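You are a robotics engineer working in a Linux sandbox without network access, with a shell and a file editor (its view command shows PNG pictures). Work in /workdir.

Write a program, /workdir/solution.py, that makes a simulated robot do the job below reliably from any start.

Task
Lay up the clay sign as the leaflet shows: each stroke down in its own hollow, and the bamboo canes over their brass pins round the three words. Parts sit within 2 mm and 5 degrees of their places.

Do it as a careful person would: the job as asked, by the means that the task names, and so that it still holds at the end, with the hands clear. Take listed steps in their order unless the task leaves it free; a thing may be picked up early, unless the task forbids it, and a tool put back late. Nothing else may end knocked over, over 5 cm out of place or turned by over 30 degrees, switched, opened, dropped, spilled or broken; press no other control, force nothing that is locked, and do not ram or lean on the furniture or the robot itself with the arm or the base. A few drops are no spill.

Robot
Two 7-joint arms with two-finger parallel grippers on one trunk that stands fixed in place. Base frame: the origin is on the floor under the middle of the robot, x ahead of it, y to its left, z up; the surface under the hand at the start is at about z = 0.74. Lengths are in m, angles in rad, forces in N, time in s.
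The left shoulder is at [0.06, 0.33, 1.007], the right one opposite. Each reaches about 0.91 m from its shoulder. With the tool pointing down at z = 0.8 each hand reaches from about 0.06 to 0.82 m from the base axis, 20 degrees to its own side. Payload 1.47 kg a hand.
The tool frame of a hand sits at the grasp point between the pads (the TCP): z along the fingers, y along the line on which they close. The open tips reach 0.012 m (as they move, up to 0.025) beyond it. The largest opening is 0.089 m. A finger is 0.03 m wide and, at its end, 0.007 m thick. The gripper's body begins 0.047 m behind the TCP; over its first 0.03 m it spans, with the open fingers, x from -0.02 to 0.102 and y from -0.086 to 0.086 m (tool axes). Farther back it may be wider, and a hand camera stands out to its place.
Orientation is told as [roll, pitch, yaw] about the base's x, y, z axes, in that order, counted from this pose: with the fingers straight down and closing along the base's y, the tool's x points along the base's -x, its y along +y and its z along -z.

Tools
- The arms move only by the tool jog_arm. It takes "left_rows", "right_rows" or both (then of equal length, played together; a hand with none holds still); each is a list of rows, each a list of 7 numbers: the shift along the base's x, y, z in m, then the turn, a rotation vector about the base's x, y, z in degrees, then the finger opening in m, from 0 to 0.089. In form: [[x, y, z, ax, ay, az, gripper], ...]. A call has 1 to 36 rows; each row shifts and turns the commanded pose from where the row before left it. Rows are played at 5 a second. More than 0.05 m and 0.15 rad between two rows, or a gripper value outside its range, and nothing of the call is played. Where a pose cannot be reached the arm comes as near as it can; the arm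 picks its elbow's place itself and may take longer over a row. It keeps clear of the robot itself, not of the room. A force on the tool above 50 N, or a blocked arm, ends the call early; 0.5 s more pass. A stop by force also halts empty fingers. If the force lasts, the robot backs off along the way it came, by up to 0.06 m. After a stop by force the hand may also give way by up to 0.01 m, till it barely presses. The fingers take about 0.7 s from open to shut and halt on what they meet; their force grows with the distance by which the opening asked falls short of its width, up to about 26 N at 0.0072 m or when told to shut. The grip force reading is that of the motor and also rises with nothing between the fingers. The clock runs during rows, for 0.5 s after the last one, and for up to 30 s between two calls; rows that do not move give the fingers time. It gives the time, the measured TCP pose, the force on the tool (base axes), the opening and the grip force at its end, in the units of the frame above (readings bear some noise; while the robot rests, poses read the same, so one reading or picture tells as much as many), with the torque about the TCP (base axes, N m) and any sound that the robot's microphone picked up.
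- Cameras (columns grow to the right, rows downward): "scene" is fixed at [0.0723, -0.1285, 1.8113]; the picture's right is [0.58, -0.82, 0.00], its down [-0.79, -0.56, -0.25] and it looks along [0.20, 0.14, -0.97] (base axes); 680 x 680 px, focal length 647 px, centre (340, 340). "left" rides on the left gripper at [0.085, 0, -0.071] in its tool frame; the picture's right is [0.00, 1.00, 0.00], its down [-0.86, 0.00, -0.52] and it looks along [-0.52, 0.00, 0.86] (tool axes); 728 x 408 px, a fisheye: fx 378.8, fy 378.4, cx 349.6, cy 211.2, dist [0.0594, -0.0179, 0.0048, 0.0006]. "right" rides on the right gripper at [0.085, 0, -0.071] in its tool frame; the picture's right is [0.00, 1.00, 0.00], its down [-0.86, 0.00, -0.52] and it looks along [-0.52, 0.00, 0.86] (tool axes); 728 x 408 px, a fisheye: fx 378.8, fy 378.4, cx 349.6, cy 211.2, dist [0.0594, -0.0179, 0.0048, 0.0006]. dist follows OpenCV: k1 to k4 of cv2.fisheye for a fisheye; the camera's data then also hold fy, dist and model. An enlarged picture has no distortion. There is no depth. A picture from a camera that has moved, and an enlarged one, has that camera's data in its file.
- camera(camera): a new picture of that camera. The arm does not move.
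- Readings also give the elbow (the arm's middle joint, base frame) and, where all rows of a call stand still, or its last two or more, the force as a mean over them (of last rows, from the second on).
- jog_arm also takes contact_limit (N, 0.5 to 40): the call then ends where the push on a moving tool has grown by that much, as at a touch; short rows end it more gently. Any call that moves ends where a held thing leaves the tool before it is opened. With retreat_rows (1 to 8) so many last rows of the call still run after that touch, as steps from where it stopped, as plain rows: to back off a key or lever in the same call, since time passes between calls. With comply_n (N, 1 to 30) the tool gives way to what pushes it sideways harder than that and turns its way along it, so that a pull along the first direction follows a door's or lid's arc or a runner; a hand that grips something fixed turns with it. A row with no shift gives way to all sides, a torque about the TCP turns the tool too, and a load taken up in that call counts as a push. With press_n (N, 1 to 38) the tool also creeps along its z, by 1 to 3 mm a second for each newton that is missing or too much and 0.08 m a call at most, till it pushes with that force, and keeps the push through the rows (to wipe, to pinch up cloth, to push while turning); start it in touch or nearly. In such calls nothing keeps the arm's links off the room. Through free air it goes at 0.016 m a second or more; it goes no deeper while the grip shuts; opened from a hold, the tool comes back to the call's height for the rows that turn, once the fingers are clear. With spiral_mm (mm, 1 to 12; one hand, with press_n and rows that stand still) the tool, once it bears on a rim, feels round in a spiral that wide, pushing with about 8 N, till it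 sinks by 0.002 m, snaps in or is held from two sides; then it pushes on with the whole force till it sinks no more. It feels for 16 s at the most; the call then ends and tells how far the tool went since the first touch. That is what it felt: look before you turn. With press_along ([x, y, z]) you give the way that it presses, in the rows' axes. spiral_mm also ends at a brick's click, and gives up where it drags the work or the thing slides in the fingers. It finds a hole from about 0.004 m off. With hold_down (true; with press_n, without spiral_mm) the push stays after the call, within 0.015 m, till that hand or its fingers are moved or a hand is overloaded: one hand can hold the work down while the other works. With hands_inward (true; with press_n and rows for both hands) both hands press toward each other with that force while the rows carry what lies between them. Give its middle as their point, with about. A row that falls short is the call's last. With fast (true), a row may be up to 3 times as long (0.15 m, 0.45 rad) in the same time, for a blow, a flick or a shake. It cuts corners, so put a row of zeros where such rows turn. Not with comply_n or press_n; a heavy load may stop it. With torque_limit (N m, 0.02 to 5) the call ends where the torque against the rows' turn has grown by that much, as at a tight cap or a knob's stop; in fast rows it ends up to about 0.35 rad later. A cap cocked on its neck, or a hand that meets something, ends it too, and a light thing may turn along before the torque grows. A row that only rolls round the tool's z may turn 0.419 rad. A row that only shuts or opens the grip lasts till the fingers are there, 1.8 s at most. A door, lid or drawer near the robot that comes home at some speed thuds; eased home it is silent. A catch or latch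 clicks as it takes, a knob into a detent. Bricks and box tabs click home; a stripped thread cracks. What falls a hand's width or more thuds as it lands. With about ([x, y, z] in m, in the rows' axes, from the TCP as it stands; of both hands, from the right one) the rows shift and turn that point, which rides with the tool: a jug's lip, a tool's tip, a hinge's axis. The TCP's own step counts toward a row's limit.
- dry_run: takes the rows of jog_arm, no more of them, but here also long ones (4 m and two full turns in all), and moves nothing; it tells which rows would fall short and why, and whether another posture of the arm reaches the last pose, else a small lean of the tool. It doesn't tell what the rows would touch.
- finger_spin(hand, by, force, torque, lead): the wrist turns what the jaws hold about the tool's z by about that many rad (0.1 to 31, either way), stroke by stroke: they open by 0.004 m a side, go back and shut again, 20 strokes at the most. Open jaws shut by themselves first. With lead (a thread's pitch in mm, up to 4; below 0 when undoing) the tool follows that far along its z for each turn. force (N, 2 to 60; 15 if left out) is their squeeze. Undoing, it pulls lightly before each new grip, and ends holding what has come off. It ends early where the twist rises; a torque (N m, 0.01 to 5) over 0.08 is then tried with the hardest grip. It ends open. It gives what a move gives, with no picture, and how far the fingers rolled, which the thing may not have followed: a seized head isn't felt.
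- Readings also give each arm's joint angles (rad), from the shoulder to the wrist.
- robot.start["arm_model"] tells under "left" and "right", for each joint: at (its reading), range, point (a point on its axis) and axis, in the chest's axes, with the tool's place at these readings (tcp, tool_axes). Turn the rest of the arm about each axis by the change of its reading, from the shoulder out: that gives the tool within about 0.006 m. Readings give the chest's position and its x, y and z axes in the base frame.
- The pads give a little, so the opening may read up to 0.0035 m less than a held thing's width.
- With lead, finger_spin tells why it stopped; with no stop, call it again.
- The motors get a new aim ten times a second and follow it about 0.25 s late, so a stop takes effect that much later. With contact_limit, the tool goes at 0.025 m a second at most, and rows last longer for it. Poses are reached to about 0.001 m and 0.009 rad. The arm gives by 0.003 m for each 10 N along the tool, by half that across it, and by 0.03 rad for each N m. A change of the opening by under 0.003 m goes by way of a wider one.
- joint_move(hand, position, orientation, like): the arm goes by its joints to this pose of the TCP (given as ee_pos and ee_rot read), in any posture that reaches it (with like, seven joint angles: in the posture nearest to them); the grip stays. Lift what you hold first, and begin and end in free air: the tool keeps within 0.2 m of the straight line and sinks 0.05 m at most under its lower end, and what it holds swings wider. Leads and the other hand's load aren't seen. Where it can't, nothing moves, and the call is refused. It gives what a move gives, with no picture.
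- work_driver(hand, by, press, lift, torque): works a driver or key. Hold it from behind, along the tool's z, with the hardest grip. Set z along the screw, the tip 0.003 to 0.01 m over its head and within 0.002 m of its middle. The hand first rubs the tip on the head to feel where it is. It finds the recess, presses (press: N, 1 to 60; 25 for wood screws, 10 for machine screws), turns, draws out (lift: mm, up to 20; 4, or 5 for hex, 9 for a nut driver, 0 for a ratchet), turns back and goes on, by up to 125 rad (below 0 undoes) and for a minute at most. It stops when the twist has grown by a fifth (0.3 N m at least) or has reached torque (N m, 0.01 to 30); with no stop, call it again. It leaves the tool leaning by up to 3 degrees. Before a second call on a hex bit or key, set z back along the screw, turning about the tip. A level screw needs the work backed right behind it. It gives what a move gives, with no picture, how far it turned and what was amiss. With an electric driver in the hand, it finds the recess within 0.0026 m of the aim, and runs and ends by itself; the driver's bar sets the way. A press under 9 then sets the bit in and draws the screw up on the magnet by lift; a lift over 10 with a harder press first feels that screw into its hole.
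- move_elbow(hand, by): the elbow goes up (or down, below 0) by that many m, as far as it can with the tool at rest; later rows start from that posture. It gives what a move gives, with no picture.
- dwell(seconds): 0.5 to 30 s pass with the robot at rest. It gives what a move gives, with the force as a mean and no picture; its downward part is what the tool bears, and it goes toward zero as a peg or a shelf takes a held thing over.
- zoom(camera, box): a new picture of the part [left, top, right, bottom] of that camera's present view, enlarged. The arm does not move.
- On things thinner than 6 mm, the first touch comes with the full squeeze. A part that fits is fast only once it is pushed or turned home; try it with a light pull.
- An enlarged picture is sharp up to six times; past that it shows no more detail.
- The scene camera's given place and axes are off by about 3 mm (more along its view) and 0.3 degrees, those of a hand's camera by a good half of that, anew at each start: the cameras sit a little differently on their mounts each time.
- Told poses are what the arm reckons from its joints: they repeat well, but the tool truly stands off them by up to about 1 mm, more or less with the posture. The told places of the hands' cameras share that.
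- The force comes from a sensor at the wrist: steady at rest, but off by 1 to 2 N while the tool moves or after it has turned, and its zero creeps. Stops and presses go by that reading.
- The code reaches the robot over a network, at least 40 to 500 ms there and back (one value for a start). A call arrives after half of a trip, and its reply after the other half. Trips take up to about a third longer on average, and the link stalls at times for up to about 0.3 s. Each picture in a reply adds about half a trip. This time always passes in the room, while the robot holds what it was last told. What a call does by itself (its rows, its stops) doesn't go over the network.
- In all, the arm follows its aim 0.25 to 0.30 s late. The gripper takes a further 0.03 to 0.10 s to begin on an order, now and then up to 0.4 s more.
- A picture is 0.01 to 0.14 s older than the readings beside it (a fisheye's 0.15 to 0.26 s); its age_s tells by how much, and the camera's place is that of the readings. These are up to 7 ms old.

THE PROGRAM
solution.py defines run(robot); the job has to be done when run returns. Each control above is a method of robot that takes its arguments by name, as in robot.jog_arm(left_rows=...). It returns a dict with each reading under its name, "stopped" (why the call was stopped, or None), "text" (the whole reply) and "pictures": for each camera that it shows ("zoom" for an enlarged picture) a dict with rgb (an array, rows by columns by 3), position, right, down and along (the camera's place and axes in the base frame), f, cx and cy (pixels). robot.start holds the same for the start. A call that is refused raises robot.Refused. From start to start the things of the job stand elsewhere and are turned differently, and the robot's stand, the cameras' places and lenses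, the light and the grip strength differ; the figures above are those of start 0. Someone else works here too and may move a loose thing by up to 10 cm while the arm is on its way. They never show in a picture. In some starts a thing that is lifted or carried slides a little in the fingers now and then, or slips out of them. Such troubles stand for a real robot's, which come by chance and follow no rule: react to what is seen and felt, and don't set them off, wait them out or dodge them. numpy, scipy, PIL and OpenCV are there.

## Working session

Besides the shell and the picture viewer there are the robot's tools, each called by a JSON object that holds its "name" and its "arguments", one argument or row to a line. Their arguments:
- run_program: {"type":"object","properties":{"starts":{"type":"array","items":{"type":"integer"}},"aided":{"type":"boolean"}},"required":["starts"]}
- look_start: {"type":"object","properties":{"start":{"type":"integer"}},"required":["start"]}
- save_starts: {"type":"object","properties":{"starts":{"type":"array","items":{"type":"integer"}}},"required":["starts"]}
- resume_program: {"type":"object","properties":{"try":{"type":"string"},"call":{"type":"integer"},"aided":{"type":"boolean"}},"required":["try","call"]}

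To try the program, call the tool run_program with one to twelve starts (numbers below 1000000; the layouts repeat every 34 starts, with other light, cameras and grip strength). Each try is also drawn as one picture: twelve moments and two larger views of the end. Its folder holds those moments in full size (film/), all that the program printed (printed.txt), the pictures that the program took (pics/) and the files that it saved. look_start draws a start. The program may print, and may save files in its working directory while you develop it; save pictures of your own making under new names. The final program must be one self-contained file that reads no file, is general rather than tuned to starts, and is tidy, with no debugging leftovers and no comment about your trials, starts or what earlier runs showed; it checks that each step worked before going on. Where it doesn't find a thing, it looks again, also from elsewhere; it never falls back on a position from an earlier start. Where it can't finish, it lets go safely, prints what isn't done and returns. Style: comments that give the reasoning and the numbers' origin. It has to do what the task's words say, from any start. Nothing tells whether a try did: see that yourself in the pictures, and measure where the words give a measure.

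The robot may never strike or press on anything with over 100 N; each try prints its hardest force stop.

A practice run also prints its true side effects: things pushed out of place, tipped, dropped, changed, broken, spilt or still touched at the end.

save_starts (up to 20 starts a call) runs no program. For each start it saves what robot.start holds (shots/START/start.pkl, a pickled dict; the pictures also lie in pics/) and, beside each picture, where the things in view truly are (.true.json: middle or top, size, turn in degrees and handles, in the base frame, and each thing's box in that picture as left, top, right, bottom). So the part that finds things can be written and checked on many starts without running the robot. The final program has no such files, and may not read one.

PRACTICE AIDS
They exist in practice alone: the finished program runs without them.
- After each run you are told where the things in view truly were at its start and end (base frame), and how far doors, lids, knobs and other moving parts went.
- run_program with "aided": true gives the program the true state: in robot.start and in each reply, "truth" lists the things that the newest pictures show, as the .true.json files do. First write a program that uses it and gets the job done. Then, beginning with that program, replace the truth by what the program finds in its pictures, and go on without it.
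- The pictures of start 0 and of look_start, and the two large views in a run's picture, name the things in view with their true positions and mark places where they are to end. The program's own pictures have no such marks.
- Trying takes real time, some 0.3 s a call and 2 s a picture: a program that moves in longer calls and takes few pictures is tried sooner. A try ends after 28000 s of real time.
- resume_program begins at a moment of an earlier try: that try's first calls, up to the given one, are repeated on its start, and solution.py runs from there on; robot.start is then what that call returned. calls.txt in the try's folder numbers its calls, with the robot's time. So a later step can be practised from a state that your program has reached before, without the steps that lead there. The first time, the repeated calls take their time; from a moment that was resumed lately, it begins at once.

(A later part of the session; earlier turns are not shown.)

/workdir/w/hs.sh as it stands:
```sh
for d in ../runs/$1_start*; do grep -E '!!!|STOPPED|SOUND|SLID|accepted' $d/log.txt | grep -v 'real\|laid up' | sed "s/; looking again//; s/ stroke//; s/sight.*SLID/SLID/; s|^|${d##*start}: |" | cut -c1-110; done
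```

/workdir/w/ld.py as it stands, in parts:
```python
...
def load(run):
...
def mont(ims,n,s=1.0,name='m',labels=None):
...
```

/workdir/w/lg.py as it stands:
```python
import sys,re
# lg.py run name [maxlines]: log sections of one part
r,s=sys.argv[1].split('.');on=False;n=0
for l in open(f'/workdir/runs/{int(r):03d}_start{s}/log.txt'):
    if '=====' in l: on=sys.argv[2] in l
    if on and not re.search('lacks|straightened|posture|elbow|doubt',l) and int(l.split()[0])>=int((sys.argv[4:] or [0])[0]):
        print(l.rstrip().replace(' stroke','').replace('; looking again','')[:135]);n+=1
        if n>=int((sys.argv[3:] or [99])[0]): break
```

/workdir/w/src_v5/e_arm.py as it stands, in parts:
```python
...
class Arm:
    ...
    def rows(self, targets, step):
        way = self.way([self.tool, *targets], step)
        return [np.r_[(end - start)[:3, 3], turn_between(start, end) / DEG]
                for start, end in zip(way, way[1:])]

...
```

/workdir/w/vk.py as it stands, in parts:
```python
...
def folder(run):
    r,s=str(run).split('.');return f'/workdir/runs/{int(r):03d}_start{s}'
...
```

{"name": "run_program", "arguments": {
  "starts": [2022,4113,5247,7412,8575,11858],
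  "aided": true
}}

```text
start 2022: the program ran to its end; ended at 751 s after 433 calls; force stops 0; side effects: none; picture: runs/016_start2022/film.png
truly, at the start (base frame, m): three-square sign middle [0.525, 0.21, 0.756], turned -90.0 degrees; long straight green stroke middle [0.466, 0.542, 0.753], turned -107.0 degrees; angled green stroke middle [0.419, 0.476, 0.753], turned 41.0 degrees; short straight green stroke middle [0.277, 0.356, 0.751], turned 156.0 degrees; hooked blue stroke middle [0.315, -0.092, 0.754], turned -143.0 degrees; angled blue stroke middle [0.277, 0.467, 0.751], turned 4.0 degrees; short blue stroke middle [0.485, -0.169, 0.754], turned 144.0 degrees; curved blue stroke middle [0.614, 0.548, 0.753], turned 170.0 degrees; drop red stroke middle [0.46, -0.084, 0.754], turned -10.0 degrees; short red stroke middle [0.527, 0.54, 0.753], turned 93.0 degrees; long curved red stroke middle [0.58, -0.069, 0.754], turned -125.0 degrees; curved red stroke middle [0.49, -0.242, 0.747], turned -149.0 degrees; short bamboo cane middle [0.41, 0.355, 0.753], turned -90.0 degrees; short bamboo cane middle [0.29, 0.176, 0.753], turned -88.0 degrees; short bamboo cane middle [0.41, 0.065, 0.754], turned -90.0 degrees; short bamboo cane middle [0.338, -0.2, 0.753], turned 56.0 degrees
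truly, at the end (base frame, m): three-square sign middle [0.525, 0.21, 0.756], turned -90.0 degrees; long straight green stroke middle [0.535, 0.336, 0.76], turned -90.0 degrees; angled green stroke middle [0.513, 0.343, 0.76], turned -90.0 degrees; short straight green stroke middle [0.513, 0.301, 0.76], turned -90.0 degrees; hooked blue stroke middle [0.524, 0.215, 0.761], turned -90.0 degrees; angled blue stroke middle [0.523, 0.235, 0.76], turned -91.0 degrees; short blue stroke middle [0.547, 0.184, 0.761], turned -90.0 degrees; curved blue stroke middle [0.511, 0.181, 0.761], turned -90.0 degrees; drop red stroke middle [0.534, 0.113, 0.761], turned -90.0 degrees; short red stroke middle [0.544, 0.053, 0.761], turned -89.0 degrees; long curved red stroke middle [0.526, 0.102, 0.761], turned -90.0 degrees; curved red stroke middle [0.501, 0.058, 0.761], turned -90.0 degrees; short bamboo cane middle [0.525, 0.399, 0.76], turned 0.0 degrees; short bamboo cane middle [0.525, 0.147, 0.761], turned 180.0 degrees; short bamboo cane middle [0.525, 0.272, 0.76], turned 180.0 degrees; short bamboo cane middle [0.524, 0.021, 0.761], turned 0.0 degrees
real 1132 cpu 70 pictures 125
The sign is laid up.

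start 4113: the program ran to its end; ended at 660 s after 400 calls; force stops 0; side effects: none; picture: runs/016_start4113/film.png
truly, at the start (base frame, m): three-square sign middle [0.475, 0.11, 0.756], turned -90.0 degrees; long straight green stroke middle [0.482, 0.361, 0.753], turned -95.0 degrees; angled green stroke middle [0.359, 0.372, 0.753], turned -82.0 degrees; short straight green stroke middle [0.704, 0.458, 0.747], turned -21.0 degrees; hooked blue stroke middle [0.361, -0.213, 0.753], turned -69.0 degrees; angled blue stroke middle [0.49, 0.445, 0.753], turned 25.0 degrees; short blue stroke middle [0.351, -0.132, 0.753], turned 140.0 degrees; curved blue stroke middle [0.586, 0.382, 0.751], turned 84.0 degrees; drop red stroke middle [0.356, -0.268, 0.753], turned -18.0 degrees; short red stroke middle [0.236, 0.315, 0.753], turned -131.0 degrees; long curved red stroke middle [0.468, -0.288, 0.753], turned 112.0 degrees; curved red stroke middle [0.237, -0.216, 0.753], turned 36.0 degrees; short bamboo cane middle [0.36, 0.255, 0.753], turned -90.0 degrees; short bamboo cane middle [0.36, 0.11, 0.753], turned -90.0 degrees; short bamboo cane middle [0.36, -0.035, 0.753], turned -90.0 degrees; short bamboo cane middle [0.264, -0.303, 0.751], turned -35.0 degrees
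truly, at the end (base frame, m): three-square sign middle [0.475, 0.11, 0.756], turned -90.0 degrees; long straight green stroke middle [0.486, 0.236, 0.76], turned -90.0 degrees; angled green stroke middle [0.463, 0.244, 0.76], turned -90.0 degrees; short straight green stroke middle [0.464, 0.201, 0.76], turned -90.0 degrees; hooked blue stroke middle [0.475, 0.115, 0.76], turned -90.0 degrees; angled blue stroke middle [0.473, 0.136, 0.76], turned -91.0 degrees; short blue stroke middle [0.498, 0.084, 0.76], turned -90.0 degrees; curved blue stroke middle [0.461, 0.081, 0.76], turned -90.0 degrees; drop red stroke middle [0.485, 0.013, 0.76], turned -89.0 degrees; short red stroke middle [0.495, -0.047, 0.76], turned -90.0 degrees; long curved red stroke middle [0.477, 0.002, 0.76], turned -90.0 degrees; curved red stroke middle [0.452, -0.041, 0.76], turned -89.0 degrees; short bamboo cane middle [0.475, 0.299, 0.76], turned 180.0 degrees; short bamboo cane middle [0.476, 0.174, 0.76], turned 0.0 degrees; short bamboo cane middle [0.475, 0.047, 0.76], turned 0.0 degrees; short bamboo cane middle [0.475, -0.079, 0.761], turned -180.0 degrees
real 781 cpu 63 pictures 119
The sign is laid up.

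start 5247: the program ran to its end; ended at 607 s after 372 calls; force stops 0; side effects: none; picture: runs/016_start5247/film.png
truly, at the start (base frame, m): three-square sign middle [0.525, 0.11, 0.756], turned -90.0 degrees; long straight green stroke middle [0.293, 0.388, 0.753], turned -175.0 degrees; angled green stroke middle [0.489, 0.379, 0.753], turned -55.0 degrees; short straight green stroke middle [0.409, 0.473, 0.753], turned 112.0 degrees; hooked blue stroke middle [0.434, -0.149, 0.753], turned -60.0 degrees; angled blue stroke middle [0.366, 0.404, 0.753], turned 1.0 degrees; short blue stroke middle [0.53, -0.247, 0.753], turned -65.0 degrees; curved blue stroke middle [0.636, 0.424, 0.751], turned 62.0 degrees; drop red stroke middle [0.271, -0.091, 0.747], turned -120.0 degrees; short red stroke middle [0.555, 0.497, 0.753], turned 76.0 degrees; long curved red stroke middle [0.58, -0.169, 0.753], turned -125.0 degrees; curved red stroke middle [0.448, -0.246, 0.753], turned -74.0 degrees; short bamboo cane middle [0.41, 0.255, 0.753], turned -90.0 degrees; short bamboo cane middle [0.41, 0.11, 0.753], turned -90.0 degrees; short bamboo cane middle [0.401, -0.282, 0.753], turned 87.0 degrees; short bamboo cane middle [0.33, -0.196, 0.753], turned 114.0 degrees
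truly, at the end (base frame, m): three-square sign middle [0.526, 0.11, 0.756], turned -90.0 degrees; long straight green stroke middle [0.536, 0.236, 0.76], turned 90.0 degrees; angled green stroke middle [0.514, 0.243, 0.76], turned -90.0 degrees; short straight green stroke middle [0.513, 0.201, 0.76], turned 90.0 degrees; hooked blue stroke middle [0.525, 0.115, 0.76], turned -90.0 degrees; angled blue stroke middle [0.524, 0.136, 0.76], turned -90.0 degrees; short blue stroke middle [0.549, 0.084, 0.76], turned -90.0 degrees; curved blue stroke middle [0.512, 0.081, 0.76], turned -91.0 degrees; drop red stroke middle [0.537, 0.013, 0.76], turned -91.0 degrees; short red stroke middle [0.545, -0.046, 0.76], turned -91.0 degrees; long curved red stroke middle [0.527, 0.002, 0.76], turned -90.0 degrees; curved red stroke middle [0.503, -0.041, 0.76], turned -90.0 degrees; short bamboo cane middle [0.527, 0.299, 0.76], turned 0.0 degrees; short bamboo cane middle [0.526, 0.173, 0.76], turned 0.0 degrees; short bamboo cane middle [0.526, -0.079, 0.76], turned 1.0 degrees; short bamboo cane middle [0.526, 0.047, 0.76], turned -180.0 degrees
real 917 cpu 61 pictures 110
The sign is laid up.

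start 7412: the program ran to its end; ended at 707 s after 377 calls; force stops 0; side effects: none; picture: runs/016_start7412/film.png
truly, at the start (base frame, m): three-square sign middle [0.475, 0.11, 0.756], turned -90.0 degrees; long straight green stroke middle [0.321, 0.448, 0.753], turned -16.0 degrees; angled green stroke middle [0.594, 0.472, 0.75], turned -37.0 degrees; short straight green stroke middle [0.639, 0.384, 0.747], turned 139.0 degrees; hooked blue stroke middle [0.36, -0.166, 0.754], turned -94.0 degrees; angled blue stroke middle [0.426, 0.37, 0.753], turned 22.0 degrees; short blue stroke middle [0.468, -0.27, 0.754], turned 13.0 degrees; curved blue stroke middle [0.515, 0.42, 0.753], turned 108.0 degrees; drop red stroke middle [0.265, -0.252, 0.754], turned 124.0 degrees; short red stroke middle [0.395, 0.478, 0.753], turned 106.0 degrees; long curved red stroke middle [0.388, -0.241, 0.754], turned 41.0 degrees; curved red stroke middle [0.282, -0.309, 0.747], turned -112.0 degrees; short bamboo cane middle [0.36, 0.255, 0.753], turned -90.0 degrees; short bamboo cane middle [0.36, 0.11, 0.753], turned -90.0 degrees; short bamboo cane middle [0.36, -0.035, 0.754], turned -90.0 degrees; short bamboo cane middle [0.262, -0.166, 0.754], turned 130.0 degrees
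truly, at the end (base frame, m): three-square sign middle [0.479, 0.111, 0.756], turned -89.0 degrees; long straight green stroke middle [0.489, 0.237, 0.76], turned -89.0 degrees; angled green stroke middle [0.466, 0.243, 0.76], turned -90.0 degrees; short straight green stroke middle [0.466, 0.201, 0.76], turned 91.0 degrees; hooked blue stroke middle [0.479, 0.116, 0.76], turned -89.0 degrees; angled blue stroke middle [0.477, 0.137, 0.76], turned -90.0 degrees; short blue stroke middle [0.502, 0.085, 0.76], turned -90.0 degrees; curved blue stroke middle [0.466, 0.082, 0.76], turned -90.0 degrees; drop red stroke middle [0.49, 0.014, 0.76], turned -89.0 degrees; short red stroke middle [0.5, -0.045, 0.761], turned -90.0 degrees; long curved red stroke middle [0.482, 0.003, 0.76], turned -90.0 degrees; curved red stroke middle [0.457, -0.041, 0.761], turned -89.0 degrees; short bamboo cane middle [0.478, 0.299, 0.76], turned 1.0 degrees; short bamboo cane middle [0.479, 0.174, 0.76], turned 0.0 degrees; short bamboo cane middle [0.48, 0.048, 0.76], turned 1.0 degrees; short bamboo cane middle [0.481, -0.078, 0.761], turned -180.0 degrees
real 905 cpu 63 pictures 118
The sign is laid up.

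start 8575: the program ran to its end; ended at 597 s after 364 calls; force stops 0; side effects: none; picture: runs/016_start8575/film.png
truly, at the start (base frame, m): three-square sign middle [0.475, 0.11, 0.756], turned -90.0 degrees; long straight green stroke middle [0.463, 0.464, 0.753], turned 92.0 degrees; angled green stroke middle [0.395, 0.374, 0.753], turned -104.0 degrees; short straight green stroke middle [0.531, 0.363, 0.753], turned -114.0 degrees; hooked blue stroke middle [0.438, -0.306, 0.75], turned 81.0 degrees; angled blue stroke middle [0.559, 0.474, 0.753], turned 86.0 degrees; short blue stroke middle [0.476, -0.24, 0.754], turned 82.0 degrees; curved blue stroke middle [0.267, 0.452, 0.753], turned 103.0 degrees; drop red stroke middle [0.365, -0.067, 0.754], turned -84.0 degrees; short red stroke middle [0.463, 0.415, 0.753], turned 166.0 degrees; long curved red stroke middle [0.53, -0.169, 0.754], turned -125.0 degrees; curved red stroke middle [0.353, -0.319, 0.747], turned -144.0 degrees; short bamboo cane middle [0.36, 0.255, 0.753], turned -90.0 degrees; short bamboo cane middle [0.36, 0.11, 0.753], turned -90.0 degrees; short bamboo cane middle [0.349, -0.131, 0.754], turned -15.0 degrees; short bamboo cane middle [0.272, -0.247, 0.754], turned 48.0 degrees
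truly, at the end (base frame, m): three-square sign middle [0.476, 0.109, 0.756], turned -90.0 degrees; long straight green stroke middle [0.485, 0.235, 0.76], turned 91.0 degrees; angled green stroke middle [0.464, 0.243, 0.76], turned -90.0 degrees; short straight green stroke middle [0.463, 0.201, 0.76], turned -90.0 degrees; hooked blue stroke middle [0.475, 0.114, 0.76], turned -90.0 degrees; angled blue stroke middle [0.474, 0.135, 0.76], turned -90.0 degrees; short blue stroke middle [0.498, 0.083, 0.76], turned -90.0 degrees; curved blue stroke middle [0.462, 0.081, 0.76], turned -90.0 degrees; drop red stroke middle [0.486, 0.012, 0.76], turned -90.0 degrees; short red stroke middle [0.495, -0.047, 0.76], turned -90.0 degrees; long curved red stroke middle [0.477, 0.001, 0.76], turned -90.0 degrees; curved red stroke middle [0.453, -0.043, 0.76], turned -90.0 degrees; short bamboo cane middle [0.476, 0.298, 0.76], turned 0.0 degrees; short bamboo cane middle [0.476, 0.172, 0.76], turned 0.0 degrees; short bamboo cane middle [0.476, 0.046, 0.76], turned 0.0 degrees; short bamboo cane middle [0.476, -0.08, 0.76], turned 0.0 degrees
real 970 cpu 54 pictures 111
The sign is laid up.

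start 11858: the program ran to its end; ended at 641 s after 362 calls; force stops 0; side effects: none; picture: runs/016_start11858/film.png
truly, at the start (base frame, m): three-square sign middle [0.475, 0.11, 0.756], turned -90.0 degrees; long straight green stroke middle [0.627, 0.397, 0.747], turned -73.0 degrees; angled green stroke middle [0.606, 0.47, 0.75], turned -147.0 degrees; short straight green stroke middle [0.328, 0.415, 0.753], turned -106.0 degrees; hooked blue stroke middle [0.36, -0.166, 0.754], turned -94.0 degrees; angled blue stroke middle [0.404, 0.505, 0.754], turned -8.0 degrees; short blue stroke middle [0.394, -0.314, 0.747], turned -99.0 degrees; curved blue stroke middle [0.547, 0.39, 0.753], turned 133.0 degrees; drop red stroke middle [0.256, -0.215, 0.754], turned -31.0 degrees; short red stroke middle [0.25, 0.504, 0.753], turned 16.0 degrees; long curved red stroke middle [0.53, -0.169, 0.754], turned -125.0 degrees; curved red stroke middle [0.341, -0.315, 0.748], turned 30.0 degrees; short bamboo cane middle [0.36, 0.255, 0.753], turned -90.0 degrees; short bamboo cane middle [0.36, 0.11, 0.753], turned -90.0 degrees; short bamboo cane middle [0.288, -0.166, 0.754], turned 91.0 degrees; short bamboo cane middle [0.436, -0.246, 0.754], turned -166.0 degrees
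truly, at the end (base frame, m): three-square sign middle [0.477, 0.109, 0.756], turned -90.0 degrees; long straight green stroke middle [0.487, 0.235, 0.76], turned -90.0 degrees; angled green stroke middle [0.465, 0.242, 0.76], turned -90.0 degrees; short straight green stroke middle [0.465, 0.2, 0.76], turned -90.0 degrees; hooked blue stroke middle [0.476, 0.114, 0.76], turned -90.0 degrees; angled blue stroke middle [0.475, 0.135, 0.76], turned -90.0 degrees; short blue stroke middle [0.499, 0.083, 0.76], turned -89.0 degrees; curved blue stroke middle [0.463, 0.081, 0.76], turned -91.0 degrees; drop red stroke middle [0.488, 0.013, 0.76], turned -90.0 degrees; short red stroke middle [0.497, -0.047, 0.761], turned -90.0 degrees; long curved red stroke middle [0.479, 0.001, 0.761], turned -90.0 degrees; curved red stroke middle [0.455, -0.042, 0.761], turned -90.0 degrees; short bamboo cane middle [0.476, 0.298, 0.76], turned 0.0 degrees; short bamboo cane middle [0.477, 0.172, 0.76], turned 0.0 degrees; short bamboo cane middle [0.477, 0.047, 0.76], turned -180.0 degrees; short bamboo cane middle [0.477, -0.08, 0.761], turned 180.0 degrees
real 982 cpu 69 pictures 110
The sign is laid up.
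```

```bash
cd /workdir/w && sh hs.sh 016
```

```text
11858: 636 accepted
2022: 403 SLID moved [-3.4 -0.2 2.3 0 -2.5 -0.6] true [-2.9 0.3 3.2] tilt 4 #75
2022: 554 !!! short cane: it slipped out of the fingers
2022: 646 !!! short cane: it isn't where it was
2022: 674 SLID moved [1 0.2 0.8 0 2.3 0.5] true [0.2 -0.4 2.7] tilt 1 #114
4113: 513 !!! short cane: it isn't where it was
5247: 173 SLID moved [1.5 -0.4 -0.3 0 1.5 0] true [0.3 -0.5 0.3] tilt 1 #50
5247: 240 SLID moved [-1 0.9 0.7 0 0.4 -7.7] true [1.1 0.5 -1.1] tilt 0 #60
5247: 259 SLID moved [-1.6 0.9 -0.2 0 -0.2 -7] true [0.6 0.7 -2.4] tilt 2 #63
7412: 264 !!! short blue: it isn't where it was
```

```bash
cd /workdir/w && cat > pl.py <<'EOF'
"""pl.py run from to: timeline of an unlogged try; pl.py run show n n n: montage"""
from vk import *
d=folder(sys.argv[1]);F=sorted(x for x in glob.glob(d+'/pics/*.json') if 'true' not in x and '/000_' not in x)
C=[l.split() for l in open(d+'/calls.txt') if l[0].isdigit()];seq=[];gap=''
for a,c in zip([[0,0]]+C,C):
    if c[3] in('zoom','camera'): seq.append((c[0],c[1],gap));gap=''
    else: gap+=c[3][0]
if sys.argv[2]=='show':
    n=[int(x) for x in sys.argv[5:]];z=int(sys.argv[4])
    mont([cv2.resize(cv2.imread(F[i][:-4]+'png')[:,:,::-1],None,fx=z/728,fy=z/728,interpolation=cv2.INTER_AREA) for i in n],int(sys.argv[3]),labels=[str(i) for i in n])
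else:
  print(len(F),len(seq))
  for i,(f,s) in enumerate(zip(F,seq)):
    if int(sys.argv[2])<=i<=int(sys.argv[3]): print(i,f'c{s[0]}',s[2],os.path.basename(f)[4],*np.int32(np.array(json.load(open(f))['position'])*1000),end=' | ')
EOF
python pl.py 15.4113 32 62; echo; python lg.py 16.4113 'short green' 12;python lg.py 16.5247 'blue' 16 222
```

```text
125 125
32 c48  z 476 -385 1192 | 33 c49  z 476 -385 1192 | 34 c52 jj z 408 434 888 | 35 c54 j z 326 454 889 | 36 c60 jjjjj z 441 327 887 | 37 c66 jjjjj z 363 298 898 | 38 c68 j z 541 436 889 | 39 c70 j z 565 354 890 | 40 c76 jjjjj z 569 233 887 | 41 c80 jjj z 569 235 887 | 42 c86 jjjjj z 538 315 897 | 43 c88 j z 649 544 884 | 44 c90 j z 735 543 883 | 45 c96 jjjjj z 552 200 886 | 46 c103 jjjjjj l 467 356 1190 | 47 c104  z 467 356 1190 | 48 c106 j z 528 136 908 | 49 c108 j z 557 214 898 | 50 c109  z 557 214 898 | 51 c111 j z 414 519 874 | 52 c113 j z 498 528 875 | 53 c115 j z 557 510 892 | 54 c117 j z 474 532 892 | 55 c123 jjjjj z 557 110 888 | 56 c129 jjjjj z 501 47 897 | 57 c132 jj z 406 -285 886 | 58 c134 j z 407 -200 885 | 59 c136 j z 482 -258 893 | 60 c138 j z 481 -173 893 | 61 c143 jjjj r 400 -358 1192 | 62 c144  z 400 -358 1192 | 
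99 ===== short green try 0
105 inspect 0.92 free 2.6/0.4 flat 2.6 by 2  [703.8 457.5 747.3 0 0 -21.2] err [-0.2 -0.5 0.3] tilt 0 #42
105 plan left w10.9 c0.34 spin123 [0 5.9 23.2 0 0 -90]
111 closed 10.8 of 10.9 [-0.4 0.1 0.2 -0.2 -0.3 -0.3]
117 sight s0.91/233 p1.00/49 0.3 0.1 moved [0.3 0 0 0 0 0.1] true [1.2 -0.4 0.7] tilt 0 #43
121 tap  short 0.2 [1 0.4 -0.2 0 -0.3 -0.1]
126 in place? short green p0.97/74 gap 1.0 #44
224 inspect 0.79 free 7.4/0.3 flat 7.4 by 7  [525.1 -243.3 753.3 0 0 -64.4] err [-1.1 -0.1 -0.7] tilt 0 #57
224 plan right w12.3 c1.04 spin205 [5.4 4.2 23.2 0 0 -130.6]
229 inspect 0.84 free 6.3/0.8 flat 6.4 by 0  [525.3 -243.6 753.2 0 0 -64.7] err [-0.8 -0.4 -0.8] tilt 0 #59
229 plan right w12.3 c1.04 spin205 [5.4 4.2 23.2 0 0 -130.6]
236 closed 12.7 of 12.3 [0.3 0.5 -0.2 0.3 0.3 -0.1]
240 sight s0.99/244 p1.00/34 9.1 2.0 SLID moved [-1 0.9 0.7 0 0.4 -7.7] true [1.1 0.5 -1.1] tilt 0 #60
244 tap  short 3.4 [0.3 -0.6 -3.4 0.1 0 0]
246 sight s0.94/255 p1.00/41 1.4 1.0 moved [-0.6 0.2 0 0 0 -0.3] true [1.8 0.1 -2.9] tilt 2 #61
251 tap  short 2.7 [0.2 0 -2.7 0.1 0 -0.1]
252 sight s0.95/256 p1.00/44 1.8 1.2 moved [-0.5 0.1 0 0 0 0.1] true [2.4 0.4 -3.2] tilt 2 #62
257 tap  short 2.5 [-0.1 -0.8 -2.5 0.2 0.1 0.1]
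259 sight s0.98/251 p1.00/33 10.5 2.2 SLID moved [-1.6 0.9 -0.2 0 -0.2 -7] true [0.6 0.7 -2.4] tilt 2 #63
263 tap  short 3.5 [-0.2 -0.6 -3.5 -0.2 -0.1 -0.1]
265 sight s0.96/257 p1.00/42 1.7 1.1 moved [-0.2 0.2 0 0 0 -0.6] true [2.7 0.2 -2.5] tilt 3 #64
269 tap  short -0.6 [0 -0.2 0.6 -0.1 -0.1 0.1]
273 in place? short blue p0.85/39 gap 0.6 #65
```

```bash
cd /workdir/w && cat > t33.py <<'EOF'
import pickle,glob,sys,numpy as np,collections
S=collections.defaultdict(list)
for r in sys.argv[1:]:
  for f in glob.glob(f'/workdir/runs/{r}_start*/track.pkl'):
    last=''
    for k,kw,x in pickle.load(open(f,'rb')):
        if k!='jog_arm': continue
        h='left' if 'left_rows' in kw else 'right';rows=np.array(kw[h+'_rows'])
        kind=f"feel{kw['contact_limit']}{'s' if x['stopped'] else ''}" if 'contact_limit' in kw else ('shut' if rows[0,6]==0 else 'open') if not rows[:,:6].any() else 'move'
        key=kind if kind.startswith('feel') else last+'>'+kind;last=kind
        S[key].append((round(float(np.linalg.norm(x[h+'_ft_force'])),1),f.split('/')[-2][1:].replace('_start','.'),round(x['time']),np.round(x[h+'_ft_force']).tolist()))
for k,v in S.items():
    a=np.array([x[0] for x in v])
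    if a.max()>6: print(k,len(a),np.percentile(a,[50,90,99]).round(),*sorted(v)[-2:])
EOF
python t33.py 013 014 016
```

```text
open>move 620 [0. 1. 3.] (5.6, '13.58', 482, [3.0, -2.0, -4.0]) (8.3, '13.103', 526, [4.0, 0.0, 7.0])
move>move 3765 [0. 2. 5.] (9.7, '13.13', 49, [-5.0, 7.0, -5.0]) (10.1, '16.7412', 32, [3.0, -10.0, 0.0])
feel6s 291 [1. 2. 8.] (8.7, '13.56', 604, [-2.0, 2.0, 8.0]) (8.9, '14.32', 605, [-3.0, 2.0, 8.0])
feel6s>open 234 [0. 1. 3.] (3.6, '13.63', 602, [-1.0, 0.0, 4.0]) (14.7, '14.31', 611, [-2.0, 4.0, 14.0])
feel6 277 [3. 5. 6.] (7.0, '14.2', 96, [-1.0, 0.0, 7.0]) (8.7, '14.17', 213, [-2.0, 3.0, 8.0])
feel6>open 277 [ 2.  4. 15.] (15.6, '14.18', 335, [-4.0, -2.0, 15.0]) (18.9, '16.2022', 308, [-6.0, 1.0, 18.0])
shut>open 22 [2. 4. 7.] (5.4, '13.58', 480, [3.0, -2.0, -4.0]) (8.0, '13.103', 524, [4.0, 0.0, 7.0])
```

```bash
cd /workdir/w; ls; wc -l src/*.py; diff -r src src_v5 && echo same; ls /workdir
```

```text
004_start15.npy
007_start24.npy
build.py
cat.py
core.py
dev.py
devlog.py
e1.py
e10.py
e11.py
e12.py
e13.py
e14.py
e15.py
e2.py
e3.py
e4.py
e5.py
e6.py
e7.py
e8.py
e9.py
ed.py
fin.py
g1.py
g10.py
g2.py
g3.py
g4.py
g5.py
g6.py
g7.py
g8.py
g9.py
hollows.pkl
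hs.sh
kin.py
lay.py
ld.py
lg.py
lint.py
m.png
m2.png
mock.py
mock2.py
mont.py
pl.py
slip.txt
solution_v5.py
src
src_v1
src_v2
src_v3
src_v4
src_v5
t1.py
t10.py
t11.py
t12.py
t13.py
t14.py
t15.py
t16.py
t17.py
t18.py
t19.py
t2.py
t20.py
t21.py
t22.py
t23.py
t24.py
t25.py
t26.py
t27.py
t28.py
t29.py
t3.py
t30.py
t31.py
t32.py
t33.py
t4.py
t5.py
t6.py
t7.py
t8.py
t9.py
tiles.npy
tr.py
vk.py
x.npy
y.npy
  152 src/a_geom.py
  187 src/b_model.py
  283 src/c_view.py
  128 src/d_find.py
  246 src/e_arm.py
  261 src/f_bench.py
  299 src/g_plan.py
  464 src/h_job.py
 2020 total
same
pics
runs
shots
solution.py
start0
w
```

```bash
cd /workdir/w; cat src/h_job.py
```

```text
# ---------------------------------------------------------------------------
# The job
# ---------------------------------------------------------------------------

LOOKOUT = 0.38  # height of the TCP over the table for wide views; it clears the leaflet
TRIES = 10      # for each part; a detour or a second look counts as one


class Job:
    def __init__(self, robot):
        readings = dict(robot.start)
        self.arms = [Arm(robot, side, readings) for side in ("left", "right")]
        self.bench = Bench()
        self.goal = self.bench.goals[0]  # the one being worked at
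        self.checked = False  # whether the sign was looked over since anything was touched

    def other(self, arm):
        return self.arms[arm is self.arms[0]]

    # Getting about

    def travel(self, arm, target, alone=True):
        """Goes to a pose in free air; `alone` means with the other arm out of the way."""
        if alone:
            self.park(self.other(arm))
            if arm.twist > 1.2 and not arm.load:
                self.park(arm)
        arm.move(*plan_way(self.bench, arm, target))
        arm.lift_elbow()

    def park(self, arm):
        """Raises a hand before and outside its shoulder, with its camera ahead or aside."""
        place = arm.shoulder + (0.26, 0.1 * arm.outward, -0.02)
        if length(arm.tool[:3, 3] - place) > 0.01:
            spin = np.clip(arm.spin(arm.tool), 0.5 * np.pi, 1.5 * np.pi)
            self.travel(arm, arm.unspun(pose(place) @ DOWNWARD) @ turn(spin * Z), alone=False)
            if arm.twist > 0.7:
                arm.straighten()

    def look_out(self, point, headings, height=LOOKOUT):
        """Brings the handiest camera over a point, facing one of the headings: (arm, view)."""
        options = []
        for arm, heading, back in product(self.arms, headings, np.arange(0, 0.5, 0.02)):
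            # The camera is 85 mm behind the TCP and sees best 19 degrees ahead of itself.
            ahead = (height + 0.07) * np.tan(19 * DEG) - 0.085
            tool = pose((*point[:2], TABLE + height)) @ turn(heading * Z) @ pose(-ahead * X)
            tool = pose(back * unit((0.4, 0, TABLE + height) - tool[:3, 3])) @ tool @ DOWNWARD
            if not self.other(arm).load and feasible(self.bench, arm, arm.width, tool):
                options.append((20 * back + arm.effort(arm.tool, tool)
                                - 3 * arm.outward * tool[1, 3], (arm, tool)))
        if not options:
            raise Hitch("no camera can get there")
        arm, tool = min(options, key=lambda option: option[0])[1]
        if not arm.load:
            arm.opening = 10 * MM  # nearly shut, the fingers hide least
        self.travel(arm, tool)
        view = arm.picture()
        keep("wide", None, [view])  # DEV
        return arm, view

    def aside(self, arm, tool, toward=-X):
        """A pose some 80 mm from `tool` for a second angle of view, or else `tool` itself."""
        other = self.other(arm)
        hand = carry(other.tool, hand_points(other.width))
        side = np.copysign(MM, tool[:3, 1] @ toward)
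        for x, y in ((-30, 80), (30, 80), (-30, -80), (30, -80), (-60, 0), (60, 0)):
            stop = tool @ pose((x * MM, y * side, 0))
            stop = raised(stop, max(tool[2, 3] - stop[2, 3], 0))
            if (feasible(self.bench, arm, arm.opening, stop, (stop + 2 * tool) / 3)
                    and hand_clearance(stop, arm.opening, hand) > 15 * MM):
                return stop
        return tool

    # Finding things

    def find_sign(self):
        """Looks for the sign where it last was, then all over the bench."""
        places = [] if self.bench.sign is None else [self.bench.sign[:2, 3]]
        for place in places + list(product((0.55, 0.35, 0.7), (0.1, -0.25, 0.4))):
            if self.bench.locate_sign(self.look_out(place, [0, np.pi])[1]):
                return
        raise Hitch("the sign is not to be found")

    def search(self, shapes, near=None):
        """Looks about till none of these shapes is missing: near a point, then everywhere."""
        x, y, _ = self.bench.sign[:3, 3]
        lookouts = [] if near is None else [(near, QUARTERS)]
        # Before and on either side of the sign; then farther out, and from other sides.
        lookouts += [((x - 0.18, y), [np.pi])]
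        lookouts += [((x + ahead, y + side * aside), [side * heading * DEG])
                     for ahead, aside, heading in ((0, 0.34, -90), (0, 0.15, 180), (-0.15, 0.4, 90),
                                                   (0.2, 0.36, 0), (-0.25, 0.15, -90),
                                                   (0.05, 0.48, 90))
                     for side in (1, -1)]
        for point, headings in lookouts:
            arm, view = self.look_out(point, headings)
            if not self.bench.follow_sign(view):
                self.bench.locate_sign(view)
            self.bench.notice(arm, view)
            log("lacks", [s.name for s in shapes if self.bench.lacks(s)][:4], picture_number())  # DEV
            if not any(map(self.bench.lacks, shapes)):
                return

    def inspect(self, arm, part, tool, giver=None):
        """Measures a part from beside `tool` and then from `tool`; tells whether it is there.

        The second view is last so that little time passes before the grip.
        """
        bench = self.bench
        screens = bench.screens(part) + (giver.screens() if giver else [])
        if giver:
            arm.move(self.aside(arm, tool))
        else:
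            self.travel(arm, self.aside(arm, tool, bench.outward(part)))
        views = [arm.zoom(part.points, 12 * MM).behind(screens)]
        arm.move(tool, rest=3)
        views.append(arm.zoom(part.points, 12 * MM).behind(screens))
        measure = partial(fit_part, part.shape, views=views, slack=0.3 * MM,
                          blur=0.1 * MM if giver else part.shape.blur)
        fit = measure(part.pose, reach=8 * MM, spread=(0.01, 0.1))
        free = first = fit  # DEV
        if not giver:  # unless the pictures clearly deny it, it lies flat, the same side up
            limit = 0.7 * fit.misfit - 0.5
            for frame in part.look_alikes():
                other = measure(frame, reach=8 * MM, spread=(0.01, 0.1))
                fit = other if other.misfit < min(limit, fit.misfit) else fit
            free = fit  # DEV
            flat = measure(Part(part.shape, fit.pose).levelled(), reach=1.5 * MM,
                           spread=(0.01, (0, 0, 0.1)))
            fit = flat if flat.misfit < 1.3 * fit.misfit + 1 else fit
        was = part.position  # DEV
        part.pose = fit.pose
        if not giver:
            part.face_up(bench.outward(part))
        log_part(f"inspect {fit.agreement:.2f} {"" if free is first else f"ROLLED {first.misfit:.1f} "}free {free.misfit:.1f}/{Part(part.shape, free.pose).tilt / DEG:.1f} flat {0 if giver else flat.misfit:.1f} by {length(was - part.position) / MM:.0f}", part)  # DEV
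        keep("inspect", part, views)  # DEV
        return fit.agreement > 0.65

    # Handling

    def close_on(self, arm, part, grip):
        """Goes in from the standoff and shuts the fingers on a part."""
        self.checked = False
        tool = part.pose @ grip.tool @ grip.cant
        ease = [backed(tool, left * MM) for left in (2.7, 1.8, 0.9, 0)]  # a touch there is hard
        if (arm.feel(backed(tool, 14 * MM), step=5 * MM) > 3 * MM
                or arm.feel(*ease, step=2 * MM) > 3 * MM):
            raise Hitch("something is in the fingers' way")
        arm.grip(0)
        log(f"closed {arm.width / MM:.1f} of {grip.width / MM:.1f}", show(inverse(tool) @ arm.tool))  # DEV
        if not -4.5 * MM < arm.width - grip.width < 2.5 * MM:  # the pads give by up to 3.5 mm
            arm.grip(max(arm.width, grip.width) + 2 * FINGER_ROOM)
            raise Hitch("the fingers missed it")
        # The pads centre and square the part, but keep the tool's error in their own plane.
        error = inverse(arm.tool) @ part.pose @ grip.tool
        error = pose(error[:3, 3] * (1, 0, 1)) @ turn(turn_between(pose(), error) * Y)
        arm.load, arm.load_width = Part(part.shape, error @ inverse(grip.tool)), grip.width

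    def pick(self, part, goal, failures):
        """Takes a loose part up and returns the arm, if it still holds it.

        A closer look may change the best grip, or show that the part is in its place.
        """
        def plan():
            arm, grip = plan_pick(self.bench, self.arms, part, goal, partial(
                np.random.default_rng(failures).uniform, 0, 0.4 * failures))
            arm.opening = grip.width + 2 * FINGER_ROOM
            return arm, grip, backed(part.pose @ grip.tool @ grip.cant)

        arm, grip, standoff = plan()
        for _ in range(3):
            if not self.inspect(arm, part, standoff):
                raise Hitch("it isn't where it was")
            if (self.bench.on_sign(part.position)
                    and self.bench.follow_sign(arm.zoom(part.points, 40 * MM))
                    and self.bench.accept(part)):
                log("accepted")  # DEV
                return None
            arm, grip, standoff = plan()
            log("plan", arm.side, f"w{grip.width / MM:.1f} c{grip.cost:.2f} spin{arm.spin(standoff) / DEG:.0f}", show(grip.tool @ grip.cant @ DOWNWARD))  # DEV
            if (length((standoff - arm.tool)[:3, 3]) < 15 * MM
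                    and length(turn_between(arm.tool, standoff)) < 8 * DEG):
                break
        else:
            self.travel(arm, standoff)
        self.close_on(arm, part, grip)
        self.bench.loose.remove(part)
        arm.move(raised(arm.tool, STANDOFF + part.shape.droop), step=15 * MM, rest=0)
        if angle(grip.cant[:3, 2], Z) > 7 * DEG:  # friction may have kept it askew in the pads
            self.set_down(arm)
        return arm if arm.load else None

    def held_grip(self, arm):
        if arm.width < arm.load_width - 5 * MM:
            raise Hitch("it slipped out of the fingers")
        return Grip(inverse(arm.load.pose), arm.load_width, 0)

    def let_go(self, arm, room):
        arm.load = None
        arm.grip(arm.load_width + 2 * room)
        arm.move(backed(arm.tool, 12 * MM), backed(arm.tool), step=12 * MM, rest=0)

    def pass_over(self, giver):
        """Turns a part toward face up by way of the other hand. Returns who holds it."""
        taker, shape = self.other(giver), giver.load.shape
        _, grip, frame = plan_passing(self.bench, giver, taker, shape, self.held_grip(giver))
        if grip is None:
            return giver
        meeting = frame @ inverse(giver.load.pose)
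        log("meeting", show(frame), show(grip.tool @ DOWNWARD), giver.spin(meeting) / DEG, taker.spin(frame @ grip.tool) / DEG)  # DEV
        self.travel(giver, meeting)
        taker.opening = grip.width + 2 * FINGER_ROOM
        self.travel(taker, backed(frame @ grip.tool, 3 * STANDOFF), alone=False)
        part = Part(shape, giver.tool @ giver.load.pose)
        try:
            if not self.inspect(taker, part, backed(frame @ grip.tool), giver):
                raise Hitch("it has moved in the fingers")
            self.close_on(taker, part, grip)
            self.let_go(giver, FINGER_ROOM)
        finally:
            empty = taker if giver.load else giver
            empty.move(backed(empty.tool, 2 * STANDOFF), rest=0)
        return taker

    def set_down(self, arm):
        """Puts the held part on a free spot from which it can be taken to its goal."""
        above = pose(carry(self.bench.sign, self.goal.position) + STANDOFF * Z) @ turn(np.pi * Z)
        next_arms = [each for each in self.arms if each.reaches(above @ DOWNWARD)]
        frame = plan_spot(self.bench, arm, next_arms or self.arms)
        if frame is None:
            raise Hitch("there is no room to set it down")
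        log("set down at", show(frame))  # DEV
        self.travel(arm, raised(frame @ inverse(arm.load.pose), STANDOFF + arm.load.shape.droop))
        self.lower(arm)

    def lower(self, arm):
        """Lowers the held part till it touches, and lets go."""
        drop = carry(arm.tool, arm.load.points)[:, 2].min() - self.bench.board
        down = raised(arm.tool, -drop)
        if arm.feel(raised(down, 6 * MM), step=5 * MM) < 3 * MM:
            arm.feel(raised(down, -10 * MM), step=1.5 * MM, force=3)
        self.bench.loose.append(Part(arm.load.shape, arm.tool @ arm.load.pose))
        self.let_go(arm, FINGER_ROOM)

    # Laying a part

    def sight(self, arm):
        """Measures the sign and the held part; tells whether the sign is where it was.

        Both are in one picture, so the errors of the arm and of the camera's
        mount cancel. In the fingers' shadow edges are vague, and one picture
        tells little about distance, so only a clear slide is believed.
        """
        self.held_grip(arm)
        shape, bench = arm.load.shape, self.bench
        view = arm.zoom(carry(arm.tool, [(15 * MM, 0, tip_reach(0))]),
                        np.clip(shape.radius + 30 * MM, 60 * MM, 100 * MM))
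        if not bench.follow_sign(view):
            log("no sign", bench.last.agreement, bench.last.count, picture_number()); keep("sight", None, [view])  # DEV
            return False
        held = Part(shape, arm.tool @ arm.load.pose)
        measure = partial(fit_part, shape, views=[view.behind(bench.screens(held))],
                          axes=arm.tool[:3, :3], blur=0.15 * MM)
        still = measure(held.pose, reach=1.5 * MM, spread=((1 * MM, 0.3 * MM, 0), (0, 0, 0.02)))
        loose = (2 * MM, 0.5 * MM, 1 * MM), (0, 0.05, max(1 * MM / shape.radius, 0.02))
        slid = min((measure(pose(ahead * MM * arm.tool[:3, 0]) @ held.pose, reach=3 * MM,
                            spread=loose)
                    for ahead in (0, 3, -3, 6, -6)), key=lambda fit: fit.misfit)
        fit = slid if slid.misfit < 0.5 * still.misfit - 1 else still
        log(f"sight s{bench.last.agreement:.2f}/{bench.last.count} p{fit.agreement:.2f}/{fit.count} {still.misfit:.1f} {slid.misfit:.1f}{' SLID' if fit is slid else ''} moved", moved(arm, fit.pose), true_slide(arm), picture_number())  # DEV
        keep("sight", Part(shape, fit.pose), [view.behind(bench.screens(held))], prior=held.pose)  # DEV
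        if fit.agreement > 0.5:
            arm.load.pose = inverse(arm.tool) @ fit.pose
        return True

    def tap(self, arm, seated):
        """Lowers the tool to where its part would be seated; tells whether that went in."""
        shape = arm.load.shape
        if angle(seated[:3, 2], -Z) > 8 * DEG:
            raise Hitch("it has swivelled in the fingers")
        # Each move ends some 0.4 mm off; the last one makes up for that before the entry.
        arm.move(raised(seated, shape.entry + 12 * MM), raised(seated, shape.entry + 7 * MM),
                 step=8 * MM, rest=1)
        short = arm.feel(raised(seated, shape.entry + 3 * MM), raised(seated, -2 * MM),
                         step=1.5 * MM, force=6) - 2 * MM
        log(f"tap  short {short / MM:.1f}", show(inverse(seated) @ arm.tool))  # DEV
        if short < shape.entry / 2:
            return True
        # It rests on the rim or pins, or 2 mm into their rounding: that tells how low it hangs.
        lower = short - np.clip(short, shape.entry - 2 * MM, shape.entry + 0.3 * MM)
        arm.load.pose = pose(np.clip(lower, 0, 5 * MM) * Z) @ arm.load.pose
        return False

    def insert(self, arm, home):
        """Gets the held part into its hollow or onto its pins; False if the sign has moved.

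        Play and rounded edges take up 1.5 mm. After a miss the aim makes up for the
        arm's last error; then the place is sought round about by tapping, since
        rubbing would drag the sign.
        """
        gripped, error = arm.load.pose, np.zeros(3)
        for count, offset in enumerate([0 * X] * 3 + [X, -X, Y, -Y]):
            if not self.sight(arm):
                return False
            if count == 2:  # in case the pictures mislead
                arm.load.pose = gripped
            hover = arm.tool
            aim = self.bench.sign @ home @ inverse(arm.load.pose) @ pose(1.5 * MM * offset - error)
            if self.tap(arm, aim):
                return True
            error = 0.7 * (inverse(aim) @ arm.tool)[:3, 3] * (1, 1, 0)
            arm.move(raised(arm.tool, hover[2, 3] - arm.tool[2, 3]), step=10 * MM)
        raise Hitch("it doesn't go in")

    def in_place(self, view, goal):
        """Whether a view shows a part down in its place.

        The view is oblique, so a part that rides on a rim or pin seems far off.
        """
        there = Part(goal.shape, self.bench.sign @ goal.pose)
        view = view.behind(self.bench.screens(there))
        fit = fit_part(goal.shape, there.pose, [view], 3 * MM,
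                       spread=((3 * MM, 3 * MM, 0), (0, 0, 3 * MM / goal.shape.radius)))
        gap = level_gap(there.pose, fit.pose, goal.shape.marks)
        if gap > 1.3 * MM or fit.agreement < 0.7 or view.focal[0] > 500: log(f"in place? {goal.shape.name} p{fit.agreement:.2f}/{fit.count} gap {gap / MM:.1f}", picture_number())  # DEV
        keep("seated", Part(goal.shape, fit.pose), [view], prior=there.pose)  # DEV
        return fit.agreement > 0.5 and gap < goal.shape.leeway

    def lay(self, arm, goal):
        """Takes the held part to its place if this grip allows; tells whether it did."""
        bench = self.bench
        for _ in range(3):
            held = Part(goal.shape, arm.tool @ arm.load.pose)
            home = plan_laying(bench, arm, held, goal, self.held_grip(arm))[1]
            if home is None:
                return False
            seated = bench.sign @ home @ inverse(arm.load.pose)
            self.travel(arm, raised(seated, 30 * MM + goal.shape.droop))
            if self.insert(arm, home):
                break
            arm.move(raised(arm.tool), rest=0)
            self.find_sign()
        else:
            raise Hitch("the sign can't be made out under it")
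        self.let_go(arm, RELEASE)
        arm.move(self.aside(arm, arm.tool))
        view = arm.zoom(carry(bench.sign, goal.points), 30 * MM)
        if not (bench.follow_sign(view) and self.in_place(view, goal)):
            bench.doubt(goal)
            raise Hitch("it doesn't seem to lie right")
        bench.laid.append(goal)
        return True

    # The whole

    def attempt(self, goal, failures):
        """One go at bringing a part nearer to its goal."""
        bench = self.bench
        there = carry(bench.sign, goal.position)
        parts = [part for part in bench.loose if part.shape is goal.shape]
        part = min(parts, key=lambda part: length(part.position - there))
        log("=====", goal.shape.name, f"try {failures}")  # DEV
        try:
            arm = self.pick(part, goal, failures)
        finally:
            if part in bench.loose:
                bench.loose.remove(part)
        if arm and not part.upright:
            arm = self.pass_over(arm)
        if arm and not self.lay(arm, goal):
            self.set_down(arm)

    def free_hands(self):
        """Backs the hands off and sets down what they hold."""
        for arm in self.arms:
            if arm.load and arm.width < arm.load_width - 5 * MM:
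                arm.load = None
                arm.grip(arm.load_width)
            low = self.bench.board + STANDOFF + 0.03 - arm.tool[2, 3]
            if low > 0:
                arm.play(arm.rows([backed(arm.tool, low)], 15 * MM))
        for arm in self.arms:
            if arm.load:
                self.set_down(arm)

    def bring(self, goal):
        """Tries to get one part into its place."""
        self.goal, failures, lost_at = goal, 0, None
        for _ in range(TRIES):
            try:
                self.free_hands()
                if self.bench.lacks(goal.shape):
                    self.search([goal.shape], near=lost_at)
                if not any(part.shape is goal.shape for part in self.bench.loose):
                    return
                self.attempt(goal, failures)
            except Hitch as hitch:
                print(f"{goal.shape.name}: {hitch}; looking again")
                lost_at = min((arm.tool[:3, 3] for arm in self.arms), key=lambda place: place[2])
                failures += 1
            if goal in self.bench.laid:
                return

    def check(self):
        """Looks at the whole sign once more; what isn't in its place is no longer laid."""
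        bench = self.bench
        arm, view = self.look_out(bench.sign[:3, 3], [0, np.pi], height=0.22)
        if not (bench.follow_sign(view) or bench.locate_sign(view)):
            raise Hitch("the sign can't be made out")
        view = arm.zoom(carry(bench.sign, at_height(rectangle(SIGN_HALF), 0)), 5 * MM)
        bench.follow_sign(view)
        for goal in bench.laid:
            if not self.in_place(view, goal):
                bench.doubt(goal)
        self.checked = True

    def work(self):
        for arm in self.arms:
            view = arm.picture()
            arm.wood = wood_colour(Chart(view, np.array([0.5, 0, TABLE]), 0.4, 4 * MM))
            arm.calibrate()
            arm.straighten()
        self.find_sign()
        self.bench.measure_leaflet(self.look_out(self.bench.sign[:3, 3] + 0.05 * X, [0])[1])
        self.search(SHAPES)
        for _ in range(4):
            for goal in self.bench.goals:
                if SKIP(goal): continue  # DEV
                if goal not in self.bench.laid:
                    self.bring(goal)
            if not self.bench.laid: break  # DEV
            if self.checked and all(goal in self.bench.laid or SKIP(goal) for goal in self.bench.goals): break  # DEV
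            if self.checked and len(self.bench.laid) == len(self.bench.goals):
                break
            self.free_hands()
            self.check()

    def withdraw(self):
        """Leaves nothing in the hands, and the hands clear of the bench."""
        with suppress(Hitch):
            self.free_hands()
        for arm in self.arms:
            if arm.load:
                with suppress(Hitch):
                    self.lower(arm)
            with suppress(Hitch):
                self.park(arm)


def run(robot):
    job = Job(robot)
    begin(robot, job)  # DEV
    try:
        job.work()
    except Hitch as hitch:
        print(f"Stopped: {hitch}")
    except Enough: pass  # DEV
    finally:
        job.withdraw()
        finish()  # DEV
    missing = [goal.shape.name for goal in job.bench.goals if goal not in job.bench.laid]
    missing = [goal.shape.name for goal in job.bench.goals if goal not in job.bench.laid and not SKIP(goal)]  # DEV
    print("Not in place: " + ", ".join(missing) if missing else "The sign is laid up.")
```

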